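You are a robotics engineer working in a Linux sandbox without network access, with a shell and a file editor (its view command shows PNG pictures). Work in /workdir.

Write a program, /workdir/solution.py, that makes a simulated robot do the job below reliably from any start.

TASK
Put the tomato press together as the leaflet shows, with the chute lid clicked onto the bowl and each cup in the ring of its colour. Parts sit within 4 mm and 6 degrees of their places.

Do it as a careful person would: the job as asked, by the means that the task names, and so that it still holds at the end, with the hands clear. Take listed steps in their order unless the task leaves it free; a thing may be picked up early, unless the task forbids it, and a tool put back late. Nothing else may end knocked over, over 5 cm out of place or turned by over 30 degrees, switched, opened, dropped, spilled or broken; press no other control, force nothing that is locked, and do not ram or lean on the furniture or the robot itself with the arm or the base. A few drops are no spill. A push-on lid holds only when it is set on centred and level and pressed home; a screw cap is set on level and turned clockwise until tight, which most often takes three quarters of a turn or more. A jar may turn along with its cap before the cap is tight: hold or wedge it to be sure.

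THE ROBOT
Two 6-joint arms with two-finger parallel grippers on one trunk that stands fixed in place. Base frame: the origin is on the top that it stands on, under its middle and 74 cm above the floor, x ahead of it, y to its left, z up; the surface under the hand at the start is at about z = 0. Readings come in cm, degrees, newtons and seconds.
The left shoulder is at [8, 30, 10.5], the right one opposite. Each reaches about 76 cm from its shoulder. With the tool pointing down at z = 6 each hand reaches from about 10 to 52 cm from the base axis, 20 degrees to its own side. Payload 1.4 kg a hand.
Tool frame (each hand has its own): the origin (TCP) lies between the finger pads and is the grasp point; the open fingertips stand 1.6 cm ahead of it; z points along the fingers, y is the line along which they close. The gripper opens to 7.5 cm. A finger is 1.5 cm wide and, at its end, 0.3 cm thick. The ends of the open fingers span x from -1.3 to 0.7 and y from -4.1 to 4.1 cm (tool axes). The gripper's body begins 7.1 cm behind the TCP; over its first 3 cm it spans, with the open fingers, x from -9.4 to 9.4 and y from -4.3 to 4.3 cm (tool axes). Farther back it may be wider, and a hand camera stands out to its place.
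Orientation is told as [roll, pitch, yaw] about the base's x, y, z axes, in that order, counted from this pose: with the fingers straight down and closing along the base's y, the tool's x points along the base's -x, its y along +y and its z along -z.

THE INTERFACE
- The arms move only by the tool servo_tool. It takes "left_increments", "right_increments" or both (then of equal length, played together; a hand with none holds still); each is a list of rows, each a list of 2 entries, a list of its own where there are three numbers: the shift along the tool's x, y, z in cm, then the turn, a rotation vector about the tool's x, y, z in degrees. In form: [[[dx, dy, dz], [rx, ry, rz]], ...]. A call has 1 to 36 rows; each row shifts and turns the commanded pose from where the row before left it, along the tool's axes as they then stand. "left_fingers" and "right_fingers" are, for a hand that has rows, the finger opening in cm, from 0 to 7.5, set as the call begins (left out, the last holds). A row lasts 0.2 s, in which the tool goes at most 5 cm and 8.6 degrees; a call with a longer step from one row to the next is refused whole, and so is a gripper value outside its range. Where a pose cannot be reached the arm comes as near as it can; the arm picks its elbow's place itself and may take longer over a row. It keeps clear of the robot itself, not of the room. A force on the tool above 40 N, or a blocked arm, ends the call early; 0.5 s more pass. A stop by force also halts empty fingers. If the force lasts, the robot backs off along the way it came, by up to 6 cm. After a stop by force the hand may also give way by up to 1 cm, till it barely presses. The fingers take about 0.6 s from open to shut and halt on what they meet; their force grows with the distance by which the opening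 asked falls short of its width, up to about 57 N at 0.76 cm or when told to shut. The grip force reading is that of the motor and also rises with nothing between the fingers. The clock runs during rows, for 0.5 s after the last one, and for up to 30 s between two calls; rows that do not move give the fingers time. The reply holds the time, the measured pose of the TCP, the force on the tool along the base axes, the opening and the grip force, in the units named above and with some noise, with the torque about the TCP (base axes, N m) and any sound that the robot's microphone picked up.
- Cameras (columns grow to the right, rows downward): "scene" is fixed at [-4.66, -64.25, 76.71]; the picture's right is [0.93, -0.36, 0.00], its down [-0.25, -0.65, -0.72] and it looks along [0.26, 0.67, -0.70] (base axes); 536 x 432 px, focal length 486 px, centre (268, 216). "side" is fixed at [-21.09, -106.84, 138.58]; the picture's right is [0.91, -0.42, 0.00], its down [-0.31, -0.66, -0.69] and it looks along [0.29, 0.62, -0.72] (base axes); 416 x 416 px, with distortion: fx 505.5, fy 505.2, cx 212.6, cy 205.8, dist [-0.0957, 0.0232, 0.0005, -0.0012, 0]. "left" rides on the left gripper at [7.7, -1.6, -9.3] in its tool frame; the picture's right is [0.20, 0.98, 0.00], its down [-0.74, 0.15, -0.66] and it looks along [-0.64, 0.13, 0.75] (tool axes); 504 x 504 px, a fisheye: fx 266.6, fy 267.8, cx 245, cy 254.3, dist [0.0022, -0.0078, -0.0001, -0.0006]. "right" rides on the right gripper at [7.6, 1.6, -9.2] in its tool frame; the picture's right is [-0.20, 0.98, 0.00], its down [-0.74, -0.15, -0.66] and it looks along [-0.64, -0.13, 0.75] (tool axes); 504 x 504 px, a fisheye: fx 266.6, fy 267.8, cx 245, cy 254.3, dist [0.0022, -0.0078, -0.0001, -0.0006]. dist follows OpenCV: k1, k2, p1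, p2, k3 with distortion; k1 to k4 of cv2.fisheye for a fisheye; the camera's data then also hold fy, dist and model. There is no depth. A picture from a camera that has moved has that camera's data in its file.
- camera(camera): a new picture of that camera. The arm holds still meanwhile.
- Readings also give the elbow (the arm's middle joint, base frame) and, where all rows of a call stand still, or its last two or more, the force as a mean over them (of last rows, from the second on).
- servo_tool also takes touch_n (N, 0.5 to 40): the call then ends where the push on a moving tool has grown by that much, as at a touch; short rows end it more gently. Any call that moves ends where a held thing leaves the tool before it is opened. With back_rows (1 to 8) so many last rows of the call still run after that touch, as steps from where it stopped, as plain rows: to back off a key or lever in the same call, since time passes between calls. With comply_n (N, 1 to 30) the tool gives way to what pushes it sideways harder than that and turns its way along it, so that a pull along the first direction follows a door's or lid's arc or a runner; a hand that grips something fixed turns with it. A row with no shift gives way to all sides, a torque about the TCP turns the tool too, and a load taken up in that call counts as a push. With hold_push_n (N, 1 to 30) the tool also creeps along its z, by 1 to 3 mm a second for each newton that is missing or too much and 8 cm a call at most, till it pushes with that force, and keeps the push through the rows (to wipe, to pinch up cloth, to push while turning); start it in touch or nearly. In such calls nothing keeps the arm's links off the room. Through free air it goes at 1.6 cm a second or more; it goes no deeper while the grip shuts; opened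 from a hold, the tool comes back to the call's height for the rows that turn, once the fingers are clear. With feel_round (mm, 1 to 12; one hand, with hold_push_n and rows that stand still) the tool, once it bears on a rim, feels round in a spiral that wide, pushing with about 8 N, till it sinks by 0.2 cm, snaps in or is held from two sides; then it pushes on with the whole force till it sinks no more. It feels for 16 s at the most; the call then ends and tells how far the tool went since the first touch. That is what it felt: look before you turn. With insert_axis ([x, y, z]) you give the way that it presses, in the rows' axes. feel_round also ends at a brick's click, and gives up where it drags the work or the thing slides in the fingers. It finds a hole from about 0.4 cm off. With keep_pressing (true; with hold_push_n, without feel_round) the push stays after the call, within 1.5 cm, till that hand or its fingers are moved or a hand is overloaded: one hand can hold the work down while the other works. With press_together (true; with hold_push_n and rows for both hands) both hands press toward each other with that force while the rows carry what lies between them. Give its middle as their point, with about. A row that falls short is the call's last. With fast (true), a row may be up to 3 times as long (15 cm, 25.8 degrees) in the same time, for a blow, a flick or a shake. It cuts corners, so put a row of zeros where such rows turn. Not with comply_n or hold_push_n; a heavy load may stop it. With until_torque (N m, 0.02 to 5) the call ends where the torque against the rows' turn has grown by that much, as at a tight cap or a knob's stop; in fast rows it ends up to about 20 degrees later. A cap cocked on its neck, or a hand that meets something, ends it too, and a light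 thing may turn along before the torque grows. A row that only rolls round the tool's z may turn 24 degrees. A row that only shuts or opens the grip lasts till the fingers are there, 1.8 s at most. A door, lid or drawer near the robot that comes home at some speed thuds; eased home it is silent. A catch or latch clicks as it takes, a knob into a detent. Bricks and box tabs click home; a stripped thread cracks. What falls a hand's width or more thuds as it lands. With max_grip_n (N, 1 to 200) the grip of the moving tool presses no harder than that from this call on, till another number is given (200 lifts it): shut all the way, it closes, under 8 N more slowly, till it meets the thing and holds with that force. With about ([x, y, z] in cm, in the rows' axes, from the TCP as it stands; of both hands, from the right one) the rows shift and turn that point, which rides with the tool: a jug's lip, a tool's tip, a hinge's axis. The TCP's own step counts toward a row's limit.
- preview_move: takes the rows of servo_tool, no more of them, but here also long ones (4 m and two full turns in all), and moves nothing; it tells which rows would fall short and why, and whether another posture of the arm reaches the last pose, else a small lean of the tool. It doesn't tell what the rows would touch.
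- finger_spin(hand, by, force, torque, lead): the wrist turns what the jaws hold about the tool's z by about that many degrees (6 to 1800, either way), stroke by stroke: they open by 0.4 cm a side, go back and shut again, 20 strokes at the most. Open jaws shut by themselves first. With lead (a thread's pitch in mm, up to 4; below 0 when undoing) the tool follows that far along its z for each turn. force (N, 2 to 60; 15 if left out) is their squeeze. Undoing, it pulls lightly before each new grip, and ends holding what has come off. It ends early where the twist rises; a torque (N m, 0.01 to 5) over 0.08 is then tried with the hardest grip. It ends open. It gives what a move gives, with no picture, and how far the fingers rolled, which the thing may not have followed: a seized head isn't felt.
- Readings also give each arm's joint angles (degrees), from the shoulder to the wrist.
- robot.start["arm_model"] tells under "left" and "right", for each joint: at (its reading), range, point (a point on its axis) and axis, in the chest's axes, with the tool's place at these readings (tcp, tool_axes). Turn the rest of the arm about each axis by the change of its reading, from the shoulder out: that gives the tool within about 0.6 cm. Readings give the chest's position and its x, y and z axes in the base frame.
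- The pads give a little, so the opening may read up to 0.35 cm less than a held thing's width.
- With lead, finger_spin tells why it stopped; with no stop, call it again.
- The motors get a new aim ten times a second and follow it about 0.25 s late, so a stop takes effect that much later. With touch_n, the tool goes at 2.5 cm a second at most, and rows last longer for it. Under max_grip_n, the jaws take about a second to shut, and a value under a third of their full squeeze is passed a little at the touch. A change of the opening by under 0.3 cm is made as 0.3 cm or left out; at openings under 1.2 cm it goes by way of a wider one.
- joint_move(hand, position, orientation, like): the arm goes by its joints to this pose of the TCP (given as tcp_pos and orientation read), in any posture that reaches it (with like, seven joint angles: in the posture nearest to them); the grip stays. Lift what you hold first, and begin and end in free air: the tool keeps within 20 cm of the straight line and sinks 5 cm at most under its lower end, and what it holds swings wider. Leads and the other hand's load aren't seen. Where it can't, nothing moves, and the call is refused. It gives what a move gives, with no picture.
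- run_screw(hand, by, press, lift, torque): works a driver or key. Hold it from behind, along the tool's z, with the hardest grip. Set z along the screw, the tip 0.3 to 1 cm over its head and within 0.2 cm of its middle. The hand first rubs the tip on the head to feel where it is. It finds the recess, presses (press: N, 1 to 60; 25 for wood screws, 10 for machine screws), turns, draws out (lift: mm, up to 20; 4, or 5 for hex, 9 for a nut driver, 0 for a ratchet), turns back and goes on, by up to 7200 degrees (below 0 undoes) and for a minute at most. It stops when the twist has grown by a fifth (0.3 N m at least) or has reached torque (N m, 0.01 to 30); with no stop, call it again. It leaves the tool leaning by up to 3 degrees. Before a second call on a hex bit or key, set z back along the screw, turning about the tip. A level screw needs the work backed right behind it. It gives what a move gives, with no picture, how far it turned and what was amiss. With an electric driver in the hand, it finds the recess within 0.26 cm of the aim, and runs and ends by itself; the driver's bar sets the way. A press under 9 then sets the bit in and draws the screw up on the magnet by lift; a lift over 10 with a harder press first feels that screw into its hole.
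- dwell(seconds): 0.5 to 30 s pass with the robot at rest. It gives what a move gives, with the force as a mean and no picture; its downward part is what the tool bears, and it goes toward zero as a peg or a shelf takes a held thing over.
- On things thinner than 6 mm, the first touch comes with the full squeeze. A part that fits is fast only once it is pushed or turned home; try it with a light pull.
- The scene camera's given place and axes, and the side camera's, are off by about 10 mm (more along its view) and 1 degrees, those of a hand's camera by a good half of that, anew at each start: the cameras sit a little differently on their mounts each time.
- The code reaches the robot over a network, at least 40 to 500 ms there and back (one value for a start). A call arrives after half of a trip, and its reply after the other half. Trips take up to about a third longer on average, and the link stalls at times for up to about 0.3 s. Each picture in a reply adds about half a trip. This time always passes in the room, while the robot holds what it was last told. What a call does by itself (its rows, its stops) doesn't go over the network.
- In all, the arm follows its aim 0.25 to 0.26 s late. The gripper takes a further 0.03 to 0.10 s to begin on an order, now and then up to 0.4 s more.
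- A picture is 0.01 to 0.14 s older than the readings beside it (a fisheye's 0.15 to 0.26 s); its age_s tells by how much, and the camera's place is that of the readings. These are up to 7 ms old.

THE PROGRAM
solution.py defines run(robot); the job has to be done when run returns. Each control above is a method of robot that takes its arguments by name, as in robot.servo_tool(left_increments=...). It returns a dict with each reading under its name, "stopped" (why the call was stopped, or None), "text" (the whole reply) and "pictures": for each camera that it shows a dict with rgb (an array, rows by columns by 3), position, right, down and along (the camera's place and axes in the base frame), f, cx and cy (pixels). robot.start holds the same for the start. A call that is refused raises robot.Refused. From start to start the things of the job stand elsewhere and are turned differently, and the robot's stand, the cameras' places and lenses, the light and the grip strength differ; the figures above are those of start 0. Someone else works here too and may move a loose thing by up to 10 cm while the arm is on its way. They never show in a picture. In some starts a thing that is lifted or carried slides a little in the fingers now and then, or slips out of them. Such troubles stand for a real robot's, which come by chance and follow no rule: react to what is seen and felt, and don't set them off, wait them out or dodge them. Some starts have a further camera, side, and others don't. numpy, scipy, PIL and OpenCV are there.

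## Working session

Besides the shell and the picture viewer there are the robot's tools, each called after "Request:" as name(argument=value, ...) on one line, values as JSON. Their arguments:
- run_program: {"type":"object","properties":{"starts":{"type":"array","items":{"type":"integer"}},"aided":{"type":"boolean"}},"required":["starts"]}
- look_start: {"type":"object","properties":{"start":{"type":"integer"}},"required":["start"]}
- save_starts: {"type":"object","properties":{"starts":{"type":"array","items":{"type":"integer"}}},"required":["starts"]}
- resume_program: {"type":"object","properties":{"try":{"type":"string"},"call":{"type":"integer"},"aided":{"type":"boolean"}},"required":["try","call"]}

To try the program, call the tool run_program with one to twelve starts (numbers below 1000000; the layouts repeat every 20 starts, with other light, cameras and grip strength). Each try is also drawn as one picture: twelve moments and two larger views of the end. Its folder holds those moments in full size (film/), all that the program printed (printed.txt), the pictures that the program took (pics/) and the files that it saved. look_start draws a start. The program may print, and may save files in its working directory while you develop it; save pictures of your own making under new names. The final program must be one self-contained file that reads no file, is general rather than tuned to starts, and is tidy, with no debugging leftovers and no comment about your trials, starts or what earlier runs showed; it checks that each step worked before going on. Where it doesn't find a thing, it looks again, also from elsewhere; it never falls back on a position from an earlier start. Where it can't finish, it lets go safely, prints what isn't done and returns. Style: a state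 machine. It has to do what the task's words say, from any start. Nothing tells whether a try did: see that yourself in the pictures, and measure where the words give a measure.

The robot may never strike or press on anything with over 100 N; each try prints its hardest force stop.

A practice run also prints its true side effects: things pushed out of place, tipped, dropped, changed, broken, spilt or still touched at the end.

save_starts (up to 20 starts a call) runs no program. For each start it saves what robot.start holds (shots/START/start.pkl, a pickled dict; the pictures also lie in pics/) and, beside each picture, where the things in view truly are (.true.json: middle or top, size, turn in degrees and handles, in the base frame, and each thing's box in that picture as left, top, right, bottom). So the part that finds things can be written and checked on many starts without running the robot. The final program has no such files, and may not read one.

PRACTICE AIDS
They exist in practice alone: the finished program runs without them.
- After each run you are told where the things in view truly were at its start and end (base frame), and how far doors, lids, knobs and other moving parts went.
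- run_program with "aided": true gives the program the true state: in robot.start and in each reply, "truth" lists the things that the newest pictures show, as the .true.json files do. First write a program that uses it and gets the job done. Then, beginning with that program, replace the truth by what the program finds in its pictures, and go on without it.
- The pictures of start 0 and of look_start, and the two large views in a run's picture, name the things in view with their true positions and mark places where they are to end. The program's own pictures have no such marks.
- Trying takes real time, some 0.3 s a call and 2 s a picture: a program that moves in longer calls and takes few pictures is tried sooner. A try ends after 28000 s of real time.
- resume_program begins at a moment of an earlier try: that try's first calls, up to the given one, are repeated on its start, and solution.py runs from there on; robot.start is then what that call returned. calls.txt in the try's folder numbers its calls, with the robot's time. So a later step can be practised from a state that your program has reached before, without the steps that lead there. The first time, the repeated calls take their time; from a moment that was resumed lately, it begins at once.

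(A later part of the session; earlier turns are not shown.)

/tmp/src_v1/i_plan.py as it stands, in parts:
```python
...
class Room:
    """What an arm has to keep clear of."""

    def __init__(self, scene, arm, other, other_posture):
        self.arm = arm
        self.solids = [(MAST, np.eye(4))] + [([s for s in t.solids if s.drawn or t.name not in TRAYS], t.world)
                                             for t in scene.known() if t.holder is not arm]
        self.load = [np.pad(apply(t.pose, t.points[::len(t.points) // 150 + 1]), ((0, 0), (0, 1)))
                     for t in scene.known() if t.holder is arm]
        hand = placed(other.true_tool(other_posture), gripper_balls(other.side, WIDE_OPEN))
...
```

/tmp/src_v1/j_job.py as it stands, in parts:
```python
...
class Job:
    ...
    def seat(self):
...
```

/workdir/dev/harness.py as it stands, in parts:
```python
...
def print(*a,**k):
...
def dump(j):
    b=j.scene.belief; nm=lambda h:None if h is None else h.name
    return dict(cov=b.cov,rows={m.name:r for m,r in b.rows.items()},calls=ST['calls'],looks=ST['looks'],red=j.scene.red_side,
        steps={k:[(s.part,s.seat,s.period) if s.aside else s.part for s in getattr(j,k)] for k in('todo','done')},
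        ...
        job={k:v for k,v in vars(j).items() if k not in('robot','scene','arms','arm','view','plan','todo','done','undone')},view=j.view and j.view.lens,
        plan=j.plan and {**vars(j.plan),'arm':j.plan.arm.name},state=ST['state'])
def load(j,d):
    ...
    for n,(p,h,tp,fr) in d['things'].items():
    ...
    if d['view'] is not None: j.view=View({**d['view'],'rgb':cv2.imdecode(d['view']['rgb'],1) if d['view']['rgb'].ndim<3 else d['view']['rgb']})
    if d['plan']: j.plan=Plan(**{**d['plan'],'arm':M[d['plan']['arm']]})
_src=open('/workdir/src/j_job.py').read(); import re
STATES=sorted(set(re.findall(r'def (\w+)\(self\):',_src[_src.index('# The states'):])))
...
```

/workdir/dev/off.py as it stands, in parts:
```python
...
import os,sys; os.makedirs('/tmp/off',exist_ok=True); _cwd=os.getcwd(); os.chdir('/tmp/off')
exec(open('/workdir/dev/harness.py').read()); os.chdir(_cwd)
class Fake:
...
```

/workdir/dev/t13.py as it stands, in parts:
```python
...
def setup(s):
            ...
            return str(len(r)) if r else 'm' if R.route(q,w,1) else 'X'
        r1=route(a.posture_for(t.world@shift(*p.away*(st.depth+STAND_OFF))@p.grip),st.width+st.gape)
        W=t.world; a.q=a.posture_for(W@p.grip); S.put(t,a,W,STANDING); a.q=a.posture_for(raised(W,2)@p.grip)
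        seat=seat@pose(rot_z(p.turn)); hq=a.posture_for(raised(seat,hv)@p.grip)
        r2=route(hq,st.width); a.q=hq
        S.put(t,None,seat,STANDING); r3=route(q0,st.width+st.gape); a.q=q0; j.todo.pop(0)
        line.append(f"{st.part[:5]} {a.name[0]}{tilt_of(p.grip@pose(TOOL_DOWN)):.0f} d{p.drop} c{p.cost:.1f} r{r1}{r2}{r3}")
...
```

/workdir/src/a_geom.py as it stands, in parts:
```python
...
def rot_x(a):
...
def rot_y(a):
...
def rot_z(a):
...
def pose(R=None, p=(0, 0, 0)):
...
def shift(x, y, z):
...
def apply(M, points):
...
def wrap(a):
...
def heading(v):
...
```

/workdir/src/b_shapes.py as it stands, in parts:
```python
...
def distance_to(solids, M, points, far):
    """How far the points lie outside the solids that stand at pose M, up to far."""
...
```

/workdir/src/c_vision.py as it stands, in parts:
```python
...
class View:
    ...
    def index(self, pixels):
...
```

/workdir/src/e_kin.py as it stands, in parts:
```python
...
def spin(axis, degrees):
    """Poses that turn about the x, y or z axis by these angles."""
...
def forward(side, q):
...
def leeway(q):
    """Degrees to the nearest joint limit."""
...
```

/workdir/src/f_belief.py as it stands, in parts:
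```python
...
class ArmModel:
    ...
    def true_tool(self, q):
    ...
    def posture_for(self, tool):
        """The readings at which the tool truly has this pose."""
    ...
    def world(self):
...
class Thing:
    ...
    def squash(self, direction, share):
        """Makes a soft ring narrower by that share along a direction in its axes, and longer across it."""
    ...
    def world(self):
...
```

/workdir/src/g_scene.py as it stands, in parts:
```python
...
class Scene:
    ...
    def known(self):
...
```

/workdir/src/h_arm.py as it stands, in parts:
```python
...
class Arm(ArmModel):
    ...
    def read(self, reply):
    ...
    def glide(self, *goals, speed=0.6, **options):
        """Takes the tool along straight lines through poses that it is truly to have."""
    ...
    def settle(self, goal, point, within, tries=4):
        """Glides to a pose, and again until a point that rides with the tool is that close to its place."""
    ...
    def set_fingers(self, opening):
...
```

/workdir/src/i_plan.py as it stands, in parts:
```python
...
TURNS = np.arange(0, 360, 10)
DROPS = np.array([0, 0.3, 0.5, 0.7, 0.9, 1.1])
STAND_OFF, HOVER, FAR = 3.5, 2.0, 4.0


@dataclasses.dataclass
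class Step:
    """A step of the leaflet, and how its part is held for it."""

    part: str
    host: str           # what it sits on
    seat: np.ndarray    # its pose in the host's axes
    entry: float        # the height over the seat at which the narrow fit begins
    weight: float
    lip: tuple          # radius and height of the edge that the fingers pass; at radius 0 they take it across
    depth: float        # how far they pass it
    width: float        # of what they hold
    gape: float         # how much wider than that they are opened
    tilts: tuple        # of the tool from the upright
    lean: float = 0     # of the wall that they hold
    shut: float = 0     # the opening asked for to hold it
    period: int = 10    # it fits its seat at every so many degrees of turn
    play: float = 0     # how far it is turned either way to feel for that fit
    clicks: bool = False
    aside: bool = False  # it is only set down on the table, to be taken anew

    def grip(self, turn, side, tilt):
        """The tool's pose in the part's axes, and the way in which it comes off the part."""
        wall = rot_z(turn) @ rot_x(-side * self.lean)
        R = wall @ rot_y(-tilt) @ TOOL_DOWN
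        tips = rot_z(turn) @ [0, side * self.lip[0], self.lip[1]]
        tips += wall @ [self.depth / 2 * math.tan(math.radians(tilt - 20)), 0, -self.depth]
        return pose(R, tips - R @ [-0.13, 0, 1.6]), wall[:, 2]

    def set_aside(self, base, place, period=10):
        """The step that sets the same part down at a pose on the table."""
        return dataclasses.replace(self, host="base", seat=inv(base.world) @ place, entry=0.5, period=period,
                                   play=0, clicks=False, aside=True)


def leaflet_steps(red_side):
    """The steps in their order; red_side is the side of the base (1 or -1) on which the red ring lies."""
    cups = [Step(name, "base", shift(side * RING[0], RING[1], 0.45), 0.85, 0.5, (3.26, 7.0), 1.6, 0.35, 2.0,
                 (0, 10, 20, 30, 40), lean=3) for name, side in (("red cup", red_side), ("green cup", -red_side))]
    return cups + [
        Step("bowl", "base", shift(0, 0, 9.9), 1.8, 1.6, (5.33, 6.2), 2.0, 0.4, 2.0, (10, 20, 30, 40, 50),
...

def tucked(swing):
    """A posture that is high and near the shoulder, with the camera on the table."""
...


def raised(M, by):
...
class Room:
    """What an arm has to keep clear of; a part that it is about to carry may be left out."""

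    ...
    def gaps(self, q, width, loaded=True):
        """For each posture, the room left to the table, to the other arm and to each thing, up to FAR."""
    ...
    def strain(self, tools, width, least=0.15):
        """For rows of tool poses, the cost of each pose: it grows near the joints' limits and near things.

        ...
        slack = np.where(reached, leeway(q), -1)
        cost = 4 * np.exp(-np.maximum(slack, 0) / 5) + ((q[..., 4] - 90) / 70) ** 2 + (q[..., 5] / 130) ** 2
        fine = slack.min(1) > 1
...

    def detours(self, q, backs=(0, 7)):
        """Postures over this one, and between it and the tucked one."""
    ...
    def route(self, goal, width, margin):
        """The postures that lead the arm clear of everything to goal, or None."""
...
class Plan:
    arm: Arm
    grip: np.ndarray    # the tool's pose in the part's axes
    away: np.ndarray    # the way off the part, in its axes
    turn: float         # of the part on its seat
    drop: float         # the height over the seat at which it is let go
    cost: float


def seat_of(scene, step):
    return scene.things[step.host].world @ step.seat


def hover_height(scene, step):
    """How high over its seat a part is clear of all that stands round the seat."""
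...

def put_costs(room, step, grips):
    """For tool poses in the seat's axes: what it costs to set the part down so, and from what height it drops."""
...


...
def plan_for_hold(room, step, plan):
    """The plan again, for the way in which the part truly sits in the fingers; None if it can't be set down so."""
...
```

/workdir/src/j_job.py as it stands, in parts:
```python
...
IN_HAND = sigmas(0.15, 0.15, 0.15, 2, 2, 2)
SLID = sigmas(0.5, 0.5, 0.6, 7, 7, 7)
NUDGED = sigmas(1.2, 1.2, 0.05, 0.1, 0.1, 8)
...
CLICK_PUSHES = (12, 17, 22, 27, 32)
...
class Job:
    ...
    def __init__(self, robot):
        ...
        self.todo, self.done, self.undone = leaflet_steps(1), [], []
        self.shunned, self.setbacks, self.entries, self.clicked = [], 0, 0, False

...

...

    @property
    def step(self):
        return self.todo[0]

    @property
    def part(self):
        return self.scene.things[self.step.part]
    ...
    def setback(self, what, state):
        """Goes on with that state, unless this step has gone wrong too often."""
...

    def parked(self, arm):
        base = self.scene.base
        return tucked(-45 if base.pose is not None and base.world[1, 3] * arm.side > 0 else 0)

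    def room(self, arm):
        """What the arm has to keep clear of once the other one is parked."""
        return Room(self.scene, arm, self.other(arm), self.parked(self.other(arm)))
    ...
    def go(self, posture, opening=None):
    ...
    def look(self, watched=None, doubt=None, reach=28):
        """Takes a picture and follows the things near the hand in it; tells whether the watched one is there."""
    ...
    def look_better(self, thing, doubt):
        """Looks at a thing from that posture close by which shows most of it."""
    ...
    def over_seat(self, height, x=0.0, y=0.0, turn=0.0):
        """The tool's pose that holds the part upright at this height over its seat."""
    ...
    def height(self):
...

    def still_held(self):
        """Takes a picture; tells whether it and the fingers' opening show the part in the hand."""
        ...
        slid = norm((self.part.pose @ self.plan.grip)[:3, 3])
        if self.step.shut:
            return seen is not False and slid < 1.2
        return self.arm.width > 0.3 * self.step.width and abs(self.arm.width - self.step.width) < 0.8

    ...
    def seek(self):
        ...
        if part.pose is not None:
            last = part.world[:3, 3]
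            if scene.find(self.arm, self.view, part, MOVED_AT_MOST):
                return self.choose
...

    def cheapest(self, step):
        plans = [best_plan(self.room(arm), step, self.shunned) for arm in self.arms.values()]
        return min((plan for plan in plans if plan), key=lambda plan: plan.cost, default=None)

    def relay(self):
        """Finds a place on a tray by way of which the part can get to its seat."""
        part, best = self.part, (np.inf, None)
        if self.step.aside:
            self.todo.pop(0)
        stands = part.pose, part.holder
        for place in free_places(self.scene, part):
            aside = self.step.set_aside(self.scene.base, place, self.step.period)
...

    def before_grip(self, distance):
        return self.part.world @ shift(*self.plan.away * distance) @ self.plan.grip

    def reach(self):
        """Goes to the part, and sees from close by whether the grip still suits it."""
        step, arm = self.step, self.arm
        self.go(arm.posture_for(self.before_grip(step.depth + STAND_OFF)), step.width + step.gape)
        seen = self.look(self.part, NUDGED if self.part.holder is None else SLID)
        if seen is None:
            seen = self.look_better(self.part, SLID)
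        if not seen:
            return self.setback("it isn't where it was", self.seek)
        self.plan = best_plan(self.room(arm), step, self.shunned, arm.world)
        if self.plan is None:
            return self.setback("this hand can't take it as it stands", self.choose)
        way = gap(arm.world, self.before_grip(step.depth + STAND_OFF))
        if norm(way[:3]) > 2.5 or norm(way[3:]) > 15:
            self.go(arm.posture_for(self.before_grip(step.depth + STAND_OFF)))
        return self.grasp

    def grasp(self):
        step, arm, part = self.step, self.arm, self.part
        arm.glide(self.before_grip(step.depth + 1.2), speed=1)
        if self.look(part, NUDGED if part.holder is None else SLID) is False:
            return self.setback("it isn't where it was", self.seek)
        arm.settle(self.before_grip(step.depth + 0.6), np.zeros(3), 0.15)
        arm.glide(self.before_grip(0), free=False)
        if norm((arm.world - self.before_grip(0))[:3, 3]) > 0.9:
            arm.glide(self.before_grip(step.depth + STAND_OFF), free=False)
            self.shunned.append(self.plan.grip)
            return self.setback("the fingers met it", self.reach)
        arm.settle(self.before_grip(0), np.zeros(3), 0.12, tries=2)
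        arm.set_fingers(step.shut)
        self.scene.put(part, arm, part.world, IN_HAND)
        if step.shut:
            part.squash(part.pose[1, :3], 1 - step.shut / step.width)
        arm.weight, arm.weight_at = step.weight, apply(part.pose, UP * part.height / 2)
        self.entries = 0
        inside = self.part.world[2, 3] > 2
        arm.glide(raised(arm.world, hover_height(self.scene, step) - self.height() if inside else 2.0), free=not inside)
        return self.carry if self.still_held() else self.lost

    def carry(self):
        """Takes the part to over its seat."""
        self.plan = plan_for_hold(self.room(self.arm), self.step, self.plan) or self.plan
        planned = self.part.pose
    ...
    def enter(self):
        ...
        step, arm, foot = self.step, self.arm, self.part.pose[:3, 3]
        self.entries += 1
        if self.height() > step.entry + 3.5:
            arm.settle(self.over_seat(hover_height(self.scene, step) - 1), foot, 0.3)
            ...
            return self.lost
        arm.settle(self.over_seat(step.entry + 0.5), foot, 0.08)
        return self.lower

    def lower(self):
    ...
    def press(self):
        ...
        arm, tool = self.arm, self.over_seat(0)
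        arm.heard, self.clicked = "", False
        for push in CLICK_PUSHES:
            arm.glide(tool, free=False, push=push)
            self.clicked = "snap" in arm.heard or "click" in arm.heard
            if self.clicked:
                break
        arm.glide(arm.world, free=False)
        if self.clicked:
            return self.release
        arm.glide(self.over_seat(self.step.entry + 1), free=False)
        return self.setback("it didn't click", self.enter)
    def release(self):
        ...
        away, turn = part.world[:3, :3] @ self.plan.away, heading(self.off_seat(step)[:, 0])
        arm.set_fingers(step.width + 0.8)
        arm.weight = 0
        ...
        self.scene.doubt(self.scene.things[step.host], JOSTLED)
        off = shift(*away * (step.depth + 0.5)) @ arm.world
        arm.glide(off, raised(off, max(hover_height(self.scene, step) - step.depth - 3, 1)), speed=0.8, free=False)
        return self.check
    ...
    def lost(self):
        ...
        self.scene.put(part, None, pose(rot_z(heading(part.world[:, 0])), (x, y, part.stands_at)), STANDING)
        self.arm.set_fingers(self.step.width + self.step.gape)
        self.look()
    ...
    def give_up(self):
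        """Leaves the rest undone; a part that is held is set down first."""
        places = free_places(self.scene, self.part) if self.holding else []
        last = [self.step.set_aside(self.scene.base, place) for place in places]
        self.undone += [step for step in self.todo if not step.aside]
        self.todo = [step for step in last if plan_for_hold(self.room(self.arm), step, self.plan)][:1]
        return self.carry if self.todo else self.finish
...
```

```bash
cd /workdir/dev && export OMP_NUM_THREADS=1 OPENBLAS_NUM_THREADS=1; cat > t15.py <<'E'
from t13 import *
s=int(sys.argv[1]); name=sys.argv[2]; j=setup(s); S=j.scene
while j.step.part!=name:
    if j.part.pose is not None: S.put(j.part,None,seat_of(S,j.step),STANDING)
    j.todo.pop(0)
st=j.step; part=j.part; print(part.world[:3,3],[t.name for t in S.known()])
names=['table','arm','mast']+[t.name for t in S.known()]
for a in j.arms.values():
  room=j.room(a)
  for side,tilt in itertools.product((-1,1) if st.lip[0] else (1,),eval(sys.argv[3]) if len(sys.argv)>3 else st.tilts):
    grips,aways=(np.array(v) for v in zip(*(st.grip(t,side,tilt) for t in TURNS)))
    backs=np.array([[shift(*w*d) for d in (0,st.depth,st.depth+STAND_OFF)] for w in aways]); tools=part.world@backs@grips[:,None]
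    q=a.posture_for(tools); ok=(leeway(q).min(1)>1)&(norm((a.true_tool(q)-tools)[...,:3,3],axis=-1).max(1)<.1)
    take=room.strain(tools,st.width+st.gape).max(1); put,dr=put_costs(room,st,grips)
    why=''
    if ok.any() and not np.isfinite(take).any():
        g=room.gaps(q[ok][:,0],st.width+st.gape); k=g.min(1).argmax(); why=f'{names[g[k].argmin()]} {g[k].min():.2f}'
    print(a.name,side,tilt,'kin',TURNS[ok].tolist(),'take',TURNS[np.isfinite(take)].tolist(),f'{take.min():.1f}',why,'put',TURNS[np.isfinite(put)].tolist(),f'{put.min():.1f}')
E
python t15.py 3 seal "(-20,-10,0,6,14,22,30,40)"; python t15.py 16 bowl
```

```text
[20.3 35.6  0.4] ['green cup', 'red cup', 'base', 'bowl', 'funnel', 'lid', 'sieve', 'cage', 'pusher', 'auger', 'seal', 'green tray', 'white tray']
left 1 -20 kin [0, 10, 20, 30, 40, 50, 60, 70, 80, 90, 100, 110, 120, 130, 140, 350] take [] inf green tray -0.16 put [] inf
left 1 -10 kin [0, 10, 20, 30, 40, 50, 60, 70, 80, 90, 100, 110, 120, 130] take [] inf green tray -0.14 put [] inf
left 1 0 kin [30, 40, 50, 60, 70, 80, 90, 100, 110] take [] inf green tray -0.14 put [] inf
left 1 6 kin [] take [] inf  put [] inf
left 1 14 kin [] take [] inf  put [20, 30, 40, 50, 60, 70, 80, 90, 100, 110, 120] 4.5
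left 1 22 kin [] take [] inf  put [0, 10, 20, 30, 40, 50, 60, 70, 80, 90, 100, 110, 120, 130] 5.9
left 1 30 kin [] take [] inf  put [] inf
left 1 40 kin [] take [] inf  put [0, 10, 20, 30, 40, 50, 60, 70, 80, 90, 100, 110, 120, 130] 8.2
right 1 -20 kin [] take [] inf  put [] inf
right 1 -10 kin [] take [] inf  put [] inf
right 1 0 kin [] take [] inf  put [] inf
right 1 6 kin [] take [] inf  put [] inf
right 1 14 kin [] take [] inf  put [] inf
right 1 22 kin [] take [] inf  put [] inf
right 1 30 kin [] take [] inf  put [] inf
right 1 40 kin [] take [] inf  put [] inf
[43.44 13.    0.3 ] ['green cup', 'red cup', 'base', 'bowl', 'funnel', 'lid', 'sieve', 'cage', 'pusher', 'auger', 'seal', 'green tray', 'white tray']
left -1 10 kin [0, 10, 20, 30, 40, 50, 60, 70, 80, 90, 100, 110, 120, 130, 140, 150] take [0, 10, 20, 30, 40, 50, 60, 70, 80, 90, 100, 110, 120, 130, 140, 150] 1.9  put [] inf
left -1 20 kin [10, 20, 30, 40, 50, 60, 70, 80, 90, 100, 110, 120, 130, 140, 150, 160, 170] take [10, 20, 30, 40, 50, 60, 70, 80, 90, 100, 110, 120, 130, 140, 150, 160, 170] 1.8  put [] inf
left -1 30 kin [20, 30, 40, 50, 60, 70, 80, 90, 100, 110, 120, 130, 140, 150, 160, 170, 180] take [20, 30, 40, 50, 60, 70, 80, 100, 110, 130, 140, 150, 160, 170, 180] 2.4  put [] inf
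left -1 40 kin [20, 30, 40, 50, 60, 70, 80, 90, 100, 110, 120, 130, 140, 150, 160, 170, 180] take [20, 30, 40, 50, 60, 70, 80, 110, 140, 150, 160, 170] 2.8  put [] inf
left -1 50 kin [30, 40, 50, 60, 70, 80, 90, 100, 110, 120, 130, 140, 150, 160, 170, 180] take [] inf bowl 0.12 put [] inf
left 1 10 kin [70, 80, 90, 100, 110, 120, 130, 140, 150, 160, 170, 180, 190, 200, 210] take [70, 80, 90, 100, 110, 120, 130, 140, 150, 160, 170, 180, 190, 200, 210] 1.9  put [] inf
left 1 20 kin [40, 50, 60, 70, 80, 90, 100, 110, 120, 130, 140, 150, 160, 170, 180, 190, 200] take [40, 50, 60, 70, 80, 90, 100, 110, 120, 130, 140, 150, 160, 170, 180, 190, 200] 1.8  put [] inf
left 1 30 kin [40, 50, 60, 70, 80, 90, 100, 110, 120, 130, 140, 150, 160, 170, 180, 190, 200] take [40, 50, 60, 70, 80, 90, 100, 110, 120, 130, 180, 190, 200] 2.3  put [] inf
left 1 40 kin [40, 50, 60, 70, 80, 90, 100, 110, 120, 130, 140, 150, 160, 170, 180, 190] take [40, 50, 60, 70, 80, 90, 100, 110, 120, 180, 190] 2.5  put [] inf
left 1 50 kin [30, 40, 50, 60, 70, 80, 90, 100, 110, 120, 130, 140, 150, 160, 170, 180, 190] take [] inf bowl 0.12 put [] inf
right -1 10 kin [] take [] inf  put [] inf
right -1 20 kin [] take [] inf  put [50, 60, 70, 80, 90, 100] 1.8
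right -1 30 kin [130, 140, 150, 160] take [140, 150, 160] 2.2  put [40, 50, 60, 70, 80, 90, 100, 110, 120, 130] 0.4
right -1 40 kin [120, 130, 140, 150, 160, 170, 180, 190, 200] take [150, 160, 170, 180] 2.4  put [30, 40, 50, 60, 70, 80, 90, 100, 110, 120, 130, 140] 0.3
right -1 50 kin [110, 120, 130, 140, 150, 160, 170, 180, 190, 200, 210] take [] inf bowl 0.12 put [30, 40, 50, 60, 70, 80, 90, 100, 110, 120, 130, 140, 150] 0.4
right 1 10 kin [] take [] inf  put [] inf
right 1 20 kin [] take [] inf  put [80, 90, 100, 110, 120, 130] 1.8
right 1 30 kin [200, 210, 220, 230] take [200, 210, 220, 230] 2.4  put [50, 60, 70, 80, 90, 100, 110, 120, 130, 140, 150] 0.4
right 1 40 kin [160, 170, 180, 190, 200, 210, 220, 230, 240] take [200, 210, 220] 2.6  put [40, 50, 60, 70, 80, 90, 100, 110, 120, 130, 140, 150] 0.3
right 1 50 kin [140, 150, 160, 170, 180, 190, 200, 210, 220, 230, 240, 250] take [] inf bowl 0.12 put [40, 50, 60, 70, 80, 90, 100, 110, 120, 130, 140, 150] 0.4
```

```bash
cd /workdir/dev && export OMP_NUM_THREADS=1 OPENBLAS_NUM_THREADS=1; cat > t16.py <<'E'
from t13 import *
s=int(sys.argv[1]); name=sys.argv[2]; j=setup(s); S=j.scene
while j.step.part!=name:
    if j.part.pose is not None: S.put(j.part,None,seat_of(S,j.step),STANDING)
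    j.todo.pop(0)
st=j.step; t=j.part; names=['table','arm','mast']+[t.name for t in S.known()]
p=j.cheapest(st); a=p.arm; R=j.room(a); goal=a.posture_for(t.world@shift(*p.away*(st.depth+STAND_OFF))@p.grip)
print(a.q,goal,forward(a.side,tucked(0))[:3,3])
for q in [goal]+R.detours(goal):
    g=R.gaps(np.linspace(a.q,q,20),4); h=R.gaps(np.linspace(q,goal,10),4)
    print(q.round(),forward(a.side,q)[:3,3].round(),names[g.min(0).argmin()],g.min().round(1),'|',names[h.min(0).argmin()],h.min().round(1))
E
python t16.py 11 pusher; python t16.py 7 funnel
```

```text
[  0. -27. 100.  85.  90.   0.] [74.94 59.42 34.08 27.5  76.14 -8.19] [ 22.61 -30.    23.  ]
[75. 59. 34. 27. 76. -8.] [20. 36. 12.] lid -1.7 | arm 2.2
[ 75. -27. 100.  85.  90.   0.] [ 10. -14.  23.] mast 4.0 | arm 0.7
[75. 16. 67. 56. 83. -4.] [16. 14. 24.] funnel 2.5 | arm 0.7
[75. 49. 56.  6. 76. -8.] [20. 36. 15.] lid -2.2 | arm 1.2
[75. 36. 71. 15. 76. -8.] [18. 29. 15.] funnel -1.6 | arm 1.4
[75. 49. 50. 12. 76. -8.] [20. 36. 17.] funnel -1.2 | arm 0.1
[75. 36. 65. 21. 76. -8.] [18. 29. 17.] funnel -0.9 | arm 0.8
[75. 51. 39. 21. 76. -8.] [20. 36. 20.] funnel -1.1 | arm -0.2
[75. 37. 56. 28. 76. -8.] [18. 29. 20.] lid -0.2 | arm 0.3
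[75. 44. 52.  6. 76. -8.] [20. 36. 24.] funnel -1.0 | arm -0.7
[75. 41. 39. 41. 76. -8.] [18. 29. 24.] funnel -0.1 | arm 0.0
[75. 40. 55. -5. 76. -8.] [20. 36. 29.] arm -2.5 | arm -2.5
[75. 34. 47. 30. 76. -8.] [18. 29. 29.] arm 1.0 | arm -0.0
[-45. -27. 100.  85.  90.   0.] [ 70.26  44.1   73.1   13.36 104.79 -60.56] [22.61 30.   23.  ]
[ 70.  44.  73.  13. 105. -61.] [ 34. -24.   7.] lid -1.8 | arm 2.6
[ 70. -27. 100.  85.  90.   0.] [12. 14. 23.] mast 4.0 | arm 1.0
[ 70.   9.  87.  49.  97. -30.] [24. -8. 19.] lid -0.3 | arm 1.0
[ 70.  43.  69.  18. 105. -61.] [ 34. -24.  10.] lid -2.1 | arm 1.1
[ 70.  27.  95.   8. 105. -61.] [ 32. -18.  10.] lid -2.4 | arm 1.9
[ 70.  42.  65.  23. 105. -61.] [ 34. -24.  12.] lid -1.0 | arm -0.4
[ 70.  25.  91.  14. 105. -61.] [ 32. -18.  12.] lid -2.3 | arm 1.3
[ 70.  42.  58.  30. 105. -61.] [ 34. -24.  15.] arm -1.3 | arm -1.3
[ 70.  24.  86.  20. 105. -61.] [ 32. -18.  15.] lid -2.4 | arm 0.8
[ 70.  44.  45.  41. 105. -61.] [ 34. -24.  19.] arm -2.5 | arm -2.5
[ 70.  24.  78.  29. 105. -61.] [ 32. -18.  19.] lid -2.3 | arm 0.3
[ 70.  37.  53.  31. 105. -61.] [ 34. -24.  24.] arm -2.8 | arm -2.8
[ 70.  26.  63.  41. 105. -61.] [ 32. -18.  24.] lid 1.9 | arm -1.4
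```

```bash
cd /workdir && cat > dev/ed.py <<'E'
def sub(p,*pairs):
    p='/workdir/'+p; s=open(p).read()
    for a,b in zip(pairs[::2],pairs[1::2]):
        assert s.count(a)==1,(p,a,s.count(a)); s=s.replace(a,b)
    open(p,'w').write(s)
def cut(p,a,b,new):
    p='/workdir/'+p; s=open(p).read(); assert s.count(a)==1,(a,s.count(a)); i=s.index(a); k=s.index(b,i) if b else len(s); open(p,'w').write(s[:i]+new+s[k:])
E
cd dev && python - <<'E'
from ed import *
cut('src/i_plan.py','@dataclasses.dataclass\nclass Step:','def tucked(','''@dataclasses.dataclass
class Hold:
    """A way to hold a part."""

    lip: tuple          # radius and height of the edge that the fingers pass; at radius 0 they take it across
    depth: float        # how far they pass it
    width: float        # of what they hold
    gape: float         # how much wider than that they are opened
    tilts: tuple        # of the tool from the upright
    lean: float = 0     # of the wall that they hold
    shut: float = 0     # the opening asked for to hold it

    def grip(self, turn, side, tilt):
        """The tool's pose in the part's axes, and the way in which it comes off the part."""
        wall = rot_z(turn) @ rot_x(-side * self.lean)
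        R = wall @ rot_y(-tilt) @ TOOL_DOWN
        tips = rot_z(turn) @ [0, side * self.lip[0], self.lip[1]]
        tips += wall @ [self.depth / 2 * math.tan(math.radians(tilt - 20)), 0, -self.depth]
        return pose(R, tips - R @ [-0.13, 0, 1.6]), wall[:, 2]


@dataclasses.dataclass
class Step:
    """A step of the leaflet."""

    part: str
    host: str           # what it sits on
    seat: np.ndarray    # its pose in the host's axes
    entry: float        # the height over the seat at which the narrow fit begins
    weight: float
    holds: list
    spares: tuple = ()  # further holds, good only for setting it aside
    period: int = 10    # it fits its seat at every so many degrees of turn
    play: float = 0     # how far it is turned either way to feel for that fit
    clicks: bool = False
    aside: bool = False  # it is only set down on the table, to be taken anew

    def set_aside(self, base, place, period=10):
        """The step that sets the same part down at a pose on the table."""
        holds = [dataclasses.replace(hold, tilts=(-15, 0, 15, 30, 45)) for hold in (*self.holds, *self.spares)]
        return Step(self.part, "base", inv(base.world) @ place, 0.5, self.weight, holds, period=period, aside=True)


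def leaflet_steps(red_side):
    """The steps in their order; red_side is the side of the base (1 or -1) on which the red ring lies."""
    tilts = (10, 20, 30, 40, 50)
    cups = [Step(name, "base", shift(side * RING[0], RING[1], 0.45), 0.85, 0.5,
                 [Hold((3.26, 7.0), 1.6, 0.35, 2.0, (0, 10, 20, 30, 40), lean=3)])
            for name, side in (("red cup", red_side), ("green cup", -red_side))]
    return cups + [
        Step("bowl", "base", shift(0, 0, 9.9), 1.8, 1.6, [Hold((5.33, 6.2), 2.0, 0.4, 2.0, tilts)], period=360, play=5),
        Step("seal", "base", shift(0, 0, 10.4), 1.3, 0.1, [Hold((0, 1.15), 0.75, 4.44, 1.3, (11, 14, 18, 22), shut=4.2)],
             spares=(Hold((1.83, 1.15), 0.75, 0.7, 1.2, ()),)),
        Step("cage", "bowl", shift(0, 0, 0.5), 5.7, 0.6, [Hold((4.78, 6.38), 1.0, 0.4, 1.8, tilts)], period=60),
        Step("sieve", "bowl", shift(0, 0, 0.5), 1.2, 0.9, [Hold((4.22, 7.6), 1.2, 0.45, 1.8, tilts)]),
        Step("auger", "base", shift(0, 0, 11.75), 2.6, 0.9, [Hold((0, 7.4), 1.9, 1.52, 2.0, tilts)], period=60, play=28),
        Step("lid", "bowl", shift(0, 0, 5.4), 0.9, 1.0, [Hold((0, 8.5), 2.8, 4.86, 2.2, tilts + (60,))], clicks=True),
        Step("funnel", "lid", shift(0, 0, 7.2), 1.3, 0.5, [Hold((5.18, 3.6), 1.8, 0.25, 1.7, (-20, 0, 20, 40), lean=48)]),
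        Step("pusher", "lid", shift(0, 0, 4.25), 4.6, 1.0, [Hold((0, 7.9), 2.2, 2.56, 2.0, (30, 40, 50, 60))])]


''')
cut('src/i_plan.py','def put_costs(',None,'''def put_costs(room, step, hold, grips):
    """For tool poses in the seat's axes: what it costs to set the part down so, and from what height it drops."""
    heights = np.r_[DROPS, np.linspace(DROPS[-1], hover_height(room.scene, step), 4)[1:]]
    lifts = np.array([shift(0, 0, h) for h in heights])
    strain = room.strain(seat_of(room.scene, step) @ lifts @ grips[:, None], hold.width + 0.6)
    costs = np.maximum.accumulate(strain[:, ::-1], axis=1)[:, ::-1][:, :len(DROPS)] + 2.5 * DROPS
    return costs.min(1), DROPS[costs.argmin(1)]


def best_plan(room, step, shunned=(), near=None):
    """The grip with which this arm can best take the part where it stands, and set it on its seat.

    Grips like the shunned ones cost more, and so do those far from the tool's pose near."""
    part, best = room.scene.things[step.part], None
    fits = (TURNS - TURNS[:, None]) % step.period == 0
    for hold in step.holds:
        for tilt, side in itertools.product(hold.tilts, (-1, 1) if hold.lip[0] else (1,)):
            grips, aways = (np.array(v) for v in zip(*(hold.grip(turn, side, tilt) for turn in TURNS)))
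            backs = np.array([[shift(*away * d) for d in (0, hold.depth, hold.depth + STAND_OFF)] for away in aways])
            tools = part.world @ backs @ grips[:, None]
            take = room.strain(tools, hold.width + hold.gape).max(1) + abs(tilt - 25) / 40
            for earlier in shunned:
                take += 3 * np.exp(-norm((grips - earlier)[:, :3, :3], axis=(1, 2)) / 0.5)
            if near is not None:
                take += np.minimum(norm((tools[:, -1] - near) * [4, 4, 4, 0.5], axis=(1, 2)), 2.5)
            if take.min() >= (best.cost if best else np.inf):
                continue
            put, drops = put_costs(room, step, hold, grips)
            costs = np.where(fits, take[:, None] + put, np.inf)
            i, j = np.unravel_index(costs.argmin(), costs.shape)
            if costs[i, j] < (best.cost if best else np.inf):
                best = Plan(room.arm, hold, grips[i], aways[i], TURNS[j] - TURNS[i], drops[j], costs[i, j])
    return best


def plan_as_held(room, step, plan):
    """The plan again, for the way in which the part truly sits in the fingers; None if it can't be set down so."""
    turns = (plan.turn + TURNS)[TURNS % step.period == 0]
    put, drops = put_costs(room, step, plan.hold, spin(2, turns) @ inv(room.scene.things[step.part].pose))
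    put += np.minimum(np.abs(wrap(turns - plan.turn)) / 20, 1.5)
    k = put.argmin()
    return dataclasses.replace(plan, turn=turns[k], drop=drops[k]) if np.isfinite(put[k]) else None


def free_places(scene, part, count):
    """Level, roomy places among the things, and at a handy distance from a shoulder, for a part to stand on."""
    things = [t for t in scene.known() if t is not part]
    bounds = ConvexHull(np.concatenate([apply(t.world, t.points)[:, :2] for t in things])).equations
    places = TABLE[::37]
    places = places[(places @ bounds[:, :2].T + bounds[:, 2]).max(1) < -part.foot]
    places = np.c_[places, np.zeros(len(places))]
    for tray in (t for t in things if t.name in TRAYS):
        places[np.abs(apply(inv(tray.world), places))[:, :2].max(1) < tray.foot, 2] = part.stands_at
    R = rot_z(heading(scene.base.world[:, 0]))
    outline = part.points[::len(part.points) // 80 + 1] @ R.T
    points = (places[:, None] + outline).reshape(-1, 3)
    rooms = [distance_to([s for s in t.solids if s.drawn], t.world, points, 3).reshape(len(places), -1).min(1)
             + 1.5 * (t.name in TRAYS) for t in things]
    rooms = np.min(rooms, axis=0)
    to_shoulders = cdist(places[:, :2], [(6, 30), (6, -30)])
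    worth = rooms - np.abs(to_shoulders - 36).min(1) / 6 - np.maximum(to_shoulders.max(1) - 55, 0) / 15
    chosen = []
    for k in np.argsort(-worth):
        if rooms[k] > 2 and len(chosen) < count and all(norm(places[k] - p) > 8 for p in chosen):
            chosen.append(places[k])
    return [pose(R, p) for p in chosen]
''')
sub('src/i_plan.py','''    arm: Arm
    grip:''','''    arm: Arm
    hold: Hold
    grip:''','''    cost: float

''','''    cost: float

    def before(self, part, distance):
        """The tool's pose when its fingers are that far off the part."""
        return part.world @ shift(*self.away * (self.hold.depth + distance)) @ self.grip

''','"""What an arm has to keep clear of; a part that it is about to carry may be left out."""','"""What an arm has to keep clear of."""',
'((q[..., 4] - 90) / 70) ** 2 + (q[..., 5] / 130) ** 2','(((q - [0, 0, 0, 0, 90, 0]) / UNEASY) ** 2).sum(-1)',
'STAND_OFF, HOVER, FAR =','UNEASY = np.array([110, np.inf, np.inf, np.inf, 70, 130])\nSTAND_OFF, HOVER, FAR =')
cut('src/j_job.py','    def parked(','    def room(','''    def parked(self, arm):
        """The arm waits swung outward, and the more so where the things show that the table goes on."""
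        edge = max(apply(t.world, t.points)[:, 1].dot(arm.side).max() for t in self.scene.known())
        return tucked(-80 if edge > 51 else -35)

''')
cut('src/j_job.py','    def cheapest(','    def relay(','''    def cheapest(self, step):
        """The best plan of either arm, among those for which there is a way to the part."""
        plans = [best_plan(self.room(arm), step, self.shunned) for arm in self.arms.values()]
        for plan in sorted((plan for plan in plans if plan), key=lambda plan: plan.cost):
            goal = plan.arm.posture_for(plan.before(self.part, STAND_OFF))
            if self.room(plan.arm).route(goal, plan.hold.width + plan.hold.gape, 1.0):
                return plan
        return None

''')
cut('src/j_job.py','    def before_grip(','    def carry(','''    def reach(self):
        """Goes to the part, and sees from close by whether the grip still suits it."""
        arm, part = self.arm, self.part
        self.go(arm.posture_for(self.plan.before(part, STAND_OFF)), self.hold.width + self.hold.gape)
        seen = self.look(part, NUDGED if part.holder is None else SLID)
        if seen is None:
            seen = self.look_better(part, SLID)
        if not seen:
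            return self.setback("it isn't where it was", self.seek)
        step = dataclasses.replace(self.step, holds=[self.hold])
        self.plan = best_plan(self.room(arm), step, self.shunned, arm.world)
        if self.plan is None:
            return self.setback("this hand can't take it as it stands", self.choose)
        way = gap(arm.world, self.plan.before(part, STAND_OFF))
        if norm(way[:3]) > 2.5 or norm(way[3:]) > 15:
            self.go(arm.posture_for(self.plan.before(part, STAND_OFF)))
        return self.grasp

    def grasp(self):
        """Lowers the fingers over the part, shuts them and lifts it."""
        step, arm, part, plan, hold = self.step, self.arm, self.part, self.plan, self.hold
        arm.glide(plan.before(part, 1.2), speed=1)
        if self.look(part, NUDGED if part.holder is None else SLID) is False:
            return self.setback("it isn't where it was", self.seek)
        arm.settle(plan.before(part, 0.6), np.zeros(3), 0.15)
        arm.glide(part.world @ plan.grip, free=False)
        if norm((arm.world - part.world @ plan.grip)[:3, 3]) > 0.9:
            arm.glide(plan.before(part, STAND_OFF), free=False)
            self.shunned.append(plan.grip)
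            return self.setback("the fingers met it", self.reach)
        arm.settle(part.world @ plan.grip, np.zeros(3), 0.12, tries=2)
        arm.set_fingers(hold.shut)
        nested = part.holder is not None
        self.scene.put(part, arm, part.world, IN_HAND)
        if hold.shut:
            part.squash(part.pose[1, :3], 1 - hold.shut / hold.width)
        arm.weight, arm.weight_at = step.weight, apply(part.pose, UP * part.height / 2)
        arm.glide(raised(arm.world, max(hover_height(self.scene, step) - self.height(), 2) if nested else 2),
                  free=not nested)
        return self.carry if self.still_held() else self.lost

''')
sub('src/j_job.py','''        if self.step.shut:
            return seen is not False and slid < 1.2
        return self.arm.width > 0.3 * self.step.width and abs(self.arm.width - self.step.width) < 0.8''','''        if self.hold.shut:
            return seen is not False and slid < 1.2
        return 0.3 * self.hold.width < self.arm.width < self.hold.width + 0.8''',
'''    @property
    def holding(self):''','''    @property
    def hold(self):
        return self.plan.hold

    @property
    def holding(self):''','free_places(self.scene, part):','free_places(self.scene, part, 5):','free_places(self.scene, self.part)','free_places(self.scene, self.part, 8)',
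'self.plan = plan_for_hold(','self.plan = plan_as_held(','if plan_for_hold(','if plan_as_held(','arm.set_fingers(step.width + 0.8)','arm.set_fingers(self.hold.width + 0.8)',
'away * (step.depth + 0.5)','away * (self.hold.depth + 0.5)','- step.depth - 3, 1)','- self.hold.depth - 3, 1)','self.step.width + self.step.gape','self.hold.width + self.hold.gape',
'        self.entries += 1\n','','self.shunned, self.setbacks, self.entries, self.clicked = [], 0, 0, False','self.shunned, self.setbacks = [], 0',
'''        arm.heard, self.clicked = "", False
        for push in CLICK_PUSHES:
            arm.glide(tool, free=False, push=push)
            self.clicked = "snap" in arm.heard or "click" in arm.heard
            if self.clicked:
                break
        arm.glide(arm.world, free=False)
        if self.clicked:
            return self.release
''','''        for push in CLICK_PUSHES:
            if not self.clicked():
                arm.glide(tool, free=False, push=push)
        arm.glide(arm.world, free=False)
        if self.clicked():
            return self.release
''','''    def still_held(self):''','''    def clicked(self):
        return "snap" in self.arm.heard or "click" in self.arm.heard

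    def still_held(self):''','''        arm.settle(self.over_seat(step.entry + 0.5), foot, 0.08)
''','''        arm.settle(self.over_seat(step.entry + 0.5), foot, 0.08)
        arm.heard = ""
''',"            last = part.world[:3, 3]\n","")
sub('dev/t13.py','a.posture_for(t.world@shift(*p.away*(st.depth+STAND_OFF))@p.grip),st.width+st.gape','a.posture_for(p.before(t,STAND_OFF)),p.hold.width+p.hold.gape','route(hq,st.width)','route(hq,p.hold.width)','route(q0,st.width+st.gape)','route(q0,p.hold.width+.8)')
sub('dev/harness.py',"'arm':j.plan.arm.name},state","'arm':j.plan.arm.name,'hold':vars(j.plan.hold)},state","'arm':M[d['plan']['arm']]})","'arm':M[d['plan']['arm']],'hold':Hold(**d['plan']['hold'])})")
E
export OMP_NUM_THREADS=1 OPENBLAS_NUM_THREADS=1; (python t13.py 0 1 2 3 4 5 6 7 8 9 > /tmp/a.txt 2>&1 &  python t13.py 10 11 12 13 14 15 16 17 18 19 > /tmp/b.txt 2>&1; wait); cat /tmp/a.txt /tmp/b.txt | sed 's/ d0.0//g'
```

```text
0 red c r10 c3.0 r121|green l10 c3.0 r231|bowl l30 c3.2 r121|seal l14 d0.3 c15.9 r222|cage l30 d1.1 c8.0 r121|sieve l30 d1.1 c8.4 r121|auger r40 c6.8 r121|lid l40 c2.5 r221|funne l51 c4.3 r221|pushe r60 d0.5 c9.6 r231 22
1 red c r10 c2.9 r131|green l20 c3.0 r131|bowl l30 c3.3 r121|seal l14 d0.3 c15.1 r222|cage l30 d1.1 c8.1 r121|sieve l30 d1.1 c8.4 r121|auger l50 c6.6 r221|lid l40 c2.5 r221|funne r51 c4.5 r122|pushe r60 d0.5 c9.6 r231 24
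2 red c r10 c2.9 r131|green r10 c3.0 r131|bowl l30 c3.3 r121|seal l18 d0.3 c12.3 r121|cage l30 d1.1 c8.0 r121|sieve l30 d0.9 c8.8 r121|auger r30 c4.4 r121|lid r40 c2.6 r121|funne r51 c4.6 r122|pushe r50 d0.3 c7.9 r221 18
3 red c r20 c3.0 r131|green l10 c2.9 r221|bowl l30 c3.5 r121|seal RELAY choose 6s|seal l0 d0.3 c13.5 r132|seal l14 d0.3 c11.4 r222|cage l30 d1.1 c8.1 r121|sieve l30 d1.1 c8.0 r121|auger l30 c4.2 r221|lid l40 c2.4 r221|funne l51 c4.4 r221|pushe l40 d0.3 c7.6 r131 35
4 red c r10 c2.9 r121|green l20 c3.1 r131|bowl l30 c3.2 r121|seal l14 d0.3 c11.1 r232|cage l30 d1.1 c7.9 r121|sieve l30 d1.1 c8.3 r121|auger r40 c5.5 r121|lid l40 c2.5 r221|funne r51 c4.6 r122|pushe r60 d0.5 c9.0 r231 19
5 red c r20 c2.9 r121|green l10 c3.1 r131|bowl l30 c3.3 r121|seal l18 d0.3 c19.3 r222|cage l30 d1.1 c7.9 r121|sieve l30 d1.1 c8.1 r121|auger l30 c4.6 r121|lid l40 c2.4 r221|funne l51 c4.5 r121|pushe l40 d0.3 c8.0 r131 19
6 red c r20 c3.0 r121|green l10 c2.9 r231|bowl l30 c3.5 r121|seal l14 d0.3 c11.2 r132|cage l30 d1.1 c7.9 r121|sieve l30 d1.1 c8.0 r121|auger l30 c4.2 r221|lid l40 c2.4 r231|funne l51 c4.4 r221|pushe l40 d0.3 c7.7 r131 21
7 red c r10 c2.9 r131|green l10 c3.0 r231|bowl l30 c3.3 r121|seal l14 d0.3 c11.8 r132|cage l30 d1.1 c7.9 r121|sieve l30 d1.1 c8.3 r121|auger l50 c5.9 r221|lid l40 c2.5 r221|funne l51 c4.3 r221|pushe l40 d0.3 c8.9 r131 21
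8 red c r20 c2.9 r131|green l10 c3.0 r131|bowl l30 c3.7 r121|seal l18 d0.3 c16.9 r222|cage l30 d1.1 c8.0 r121|sieve l30 d1.1 c8.0 r121|auger l30 c4.1 r221|lid l40 c2.4 r221|funne l51 c4.4 r221|pushe l40 d0.3 c7.7 r131 21
9 red c r10 c2.9 r131|green l20 c3.0 r131|bowl l30 c3.4 r121|seal l14 d0.3 c12.8 r222|cage l30 d1.1 c8.0 r121|sieve l30 d1.1 c8.2 r121|auger l50 c5.9 r221|lid l40 c2.5 r221|funne l51 c4.3 r221|pushe l40 d0.3 c9.4 r131 24
10 red c r10 c3.1 r121|green r10 c2.6 r131|bowl r30 c3.1 r121|seal r14 d0.3 c11.7 r222|cage r30 d1.1 c7.9 r221|sieve r30 d1.1 c7.9 r221|auger r30 c3.7 r121|lid r40 c2.2 r121|funne r51 c4.3 r132|pushe r40 d0.3 c7.1 r221 29
11 red c r10 c3.0 r131|green l10 c3.1 r131|bowl l30 c3.3 r121|seal l11 d0.3 c12.6 r122|cage l30 d1.1 c8.0 r121|sieve l30 d1.1 c8.2 r121|auger r40 c5.7 r121|lid l40 c2.5 r221|funne l51 c4.5 r221|pushe r60 d0.5 c9.7 r231 29
12 red c r20 c2.9 r131|green l10 c3.6 r1m1|bowl l30 c3.6 r121|seal l14 d0.3 c13.0 r132|cage l30 d1.1 c8.2 r121|sieve l30 d1.1 c8.1 r121|auger l40 c5.3 r121|lid l40 c3.0 r221|funne r51 c4.7 r121|pushe l40 d0.3 c8.1 r131 23
13 red c r10 c2.9 r131|green l20 c3.1 r131|bowl l30 c3.5 r121|seal RELAY choose 8s|seal l0 d0.3 c12.9 r221|seal l14 d0.3 c10.7 r122|cage l30 d1.1 c8.3 r131|sieve l30 d1.1 c8.2 r121|auger r40 c6.0 r121|lid l40 c2.5 r221|funne l51 c4.4 r221|pushe r60 d0.5 c10.1 rm21 38
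14 red c r10 c2.9 r121|green r10 c2.8 r131|bowl r30 c3.2 r121|seal r14 d0.3 c10.6 r232|cage r30 d1.1 c7.9 r221|sieve r30 d1.1 c8.0 r121|auger r30 c4.5 r121|lid r40 c2.5 r121|funne r51 c4.5 r132|pushe r40 d0.3 c7.0 r231 26
15 red c l20 c3.2 r132|green l10 c2.9 r231|bowl l30 c3.5 r121|seal l14 d0.3 c15.0 r122|cage l30 d1.1 c7.9 r121|sieve l30 d1.1 c8.0 r121|auger l30 c3.9 r121|lid l40 c2.4 r231|funne l51 c4.4 r221|pushe l40 d0.3 c7.6 r131 23
16 red c r10 c3.1 r121|green r10 c2.6 r131|bowl RELAY choose 3s|bowl l15 c2.8 r111|bowl r30 c3.4 r121|seal r14 d0.3 c15.9 r232|cage r30 d1.1 c7.9 r221|sieve r30 d1.1 c7.8 r221|auger r30 c3.8 r131|lid r40 c2.2 r121|funne r51 c4.3 r132|pushe r40 d0.3 c7.4 r231 25
17 red c r20 c3.0 r121|green l10 c2.8 r231|bowl l30 c3.4 r121|seal l14 d0.3 c13.6 r122|cage l30 d1.1 c7.9 r121|sieve l30 d1.1 c8.1 r121|auger l30 c4.1 r221|lid l40 c2.4 r221|funne l51 c4.3 r221|pushe l40 d0.3 c8.0 r131 16
18 red c r20 c2.9 r131|green l10 c2.9 r231|bowl l30 c3.2 r131|seal l14 d0.3 c15.2 r232|cage l30 d1.1 c8.3 r121|sieve l30 d1.1 c8.0 r121|auger l30 c4.2 r221|lid l40 c2.4 r221|funne l51 c4.4 r221|pushe l40 d0.3 c7.7 r131 18
19 red c r10 c2.8 r121|green l20 c3.0 r131|bowl l30 c3.3 r121|seal l14 d0.3 c13.2 r222|cage l30 d1.1 c8.0 r121|sieve l30 d1.1 c8.2 r121|auger l50 c6.7 r221|lid l40 c2.5 r221|funne l51 c4.4 r221|pushe l40 d0.3 c9.0 r131 15
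```

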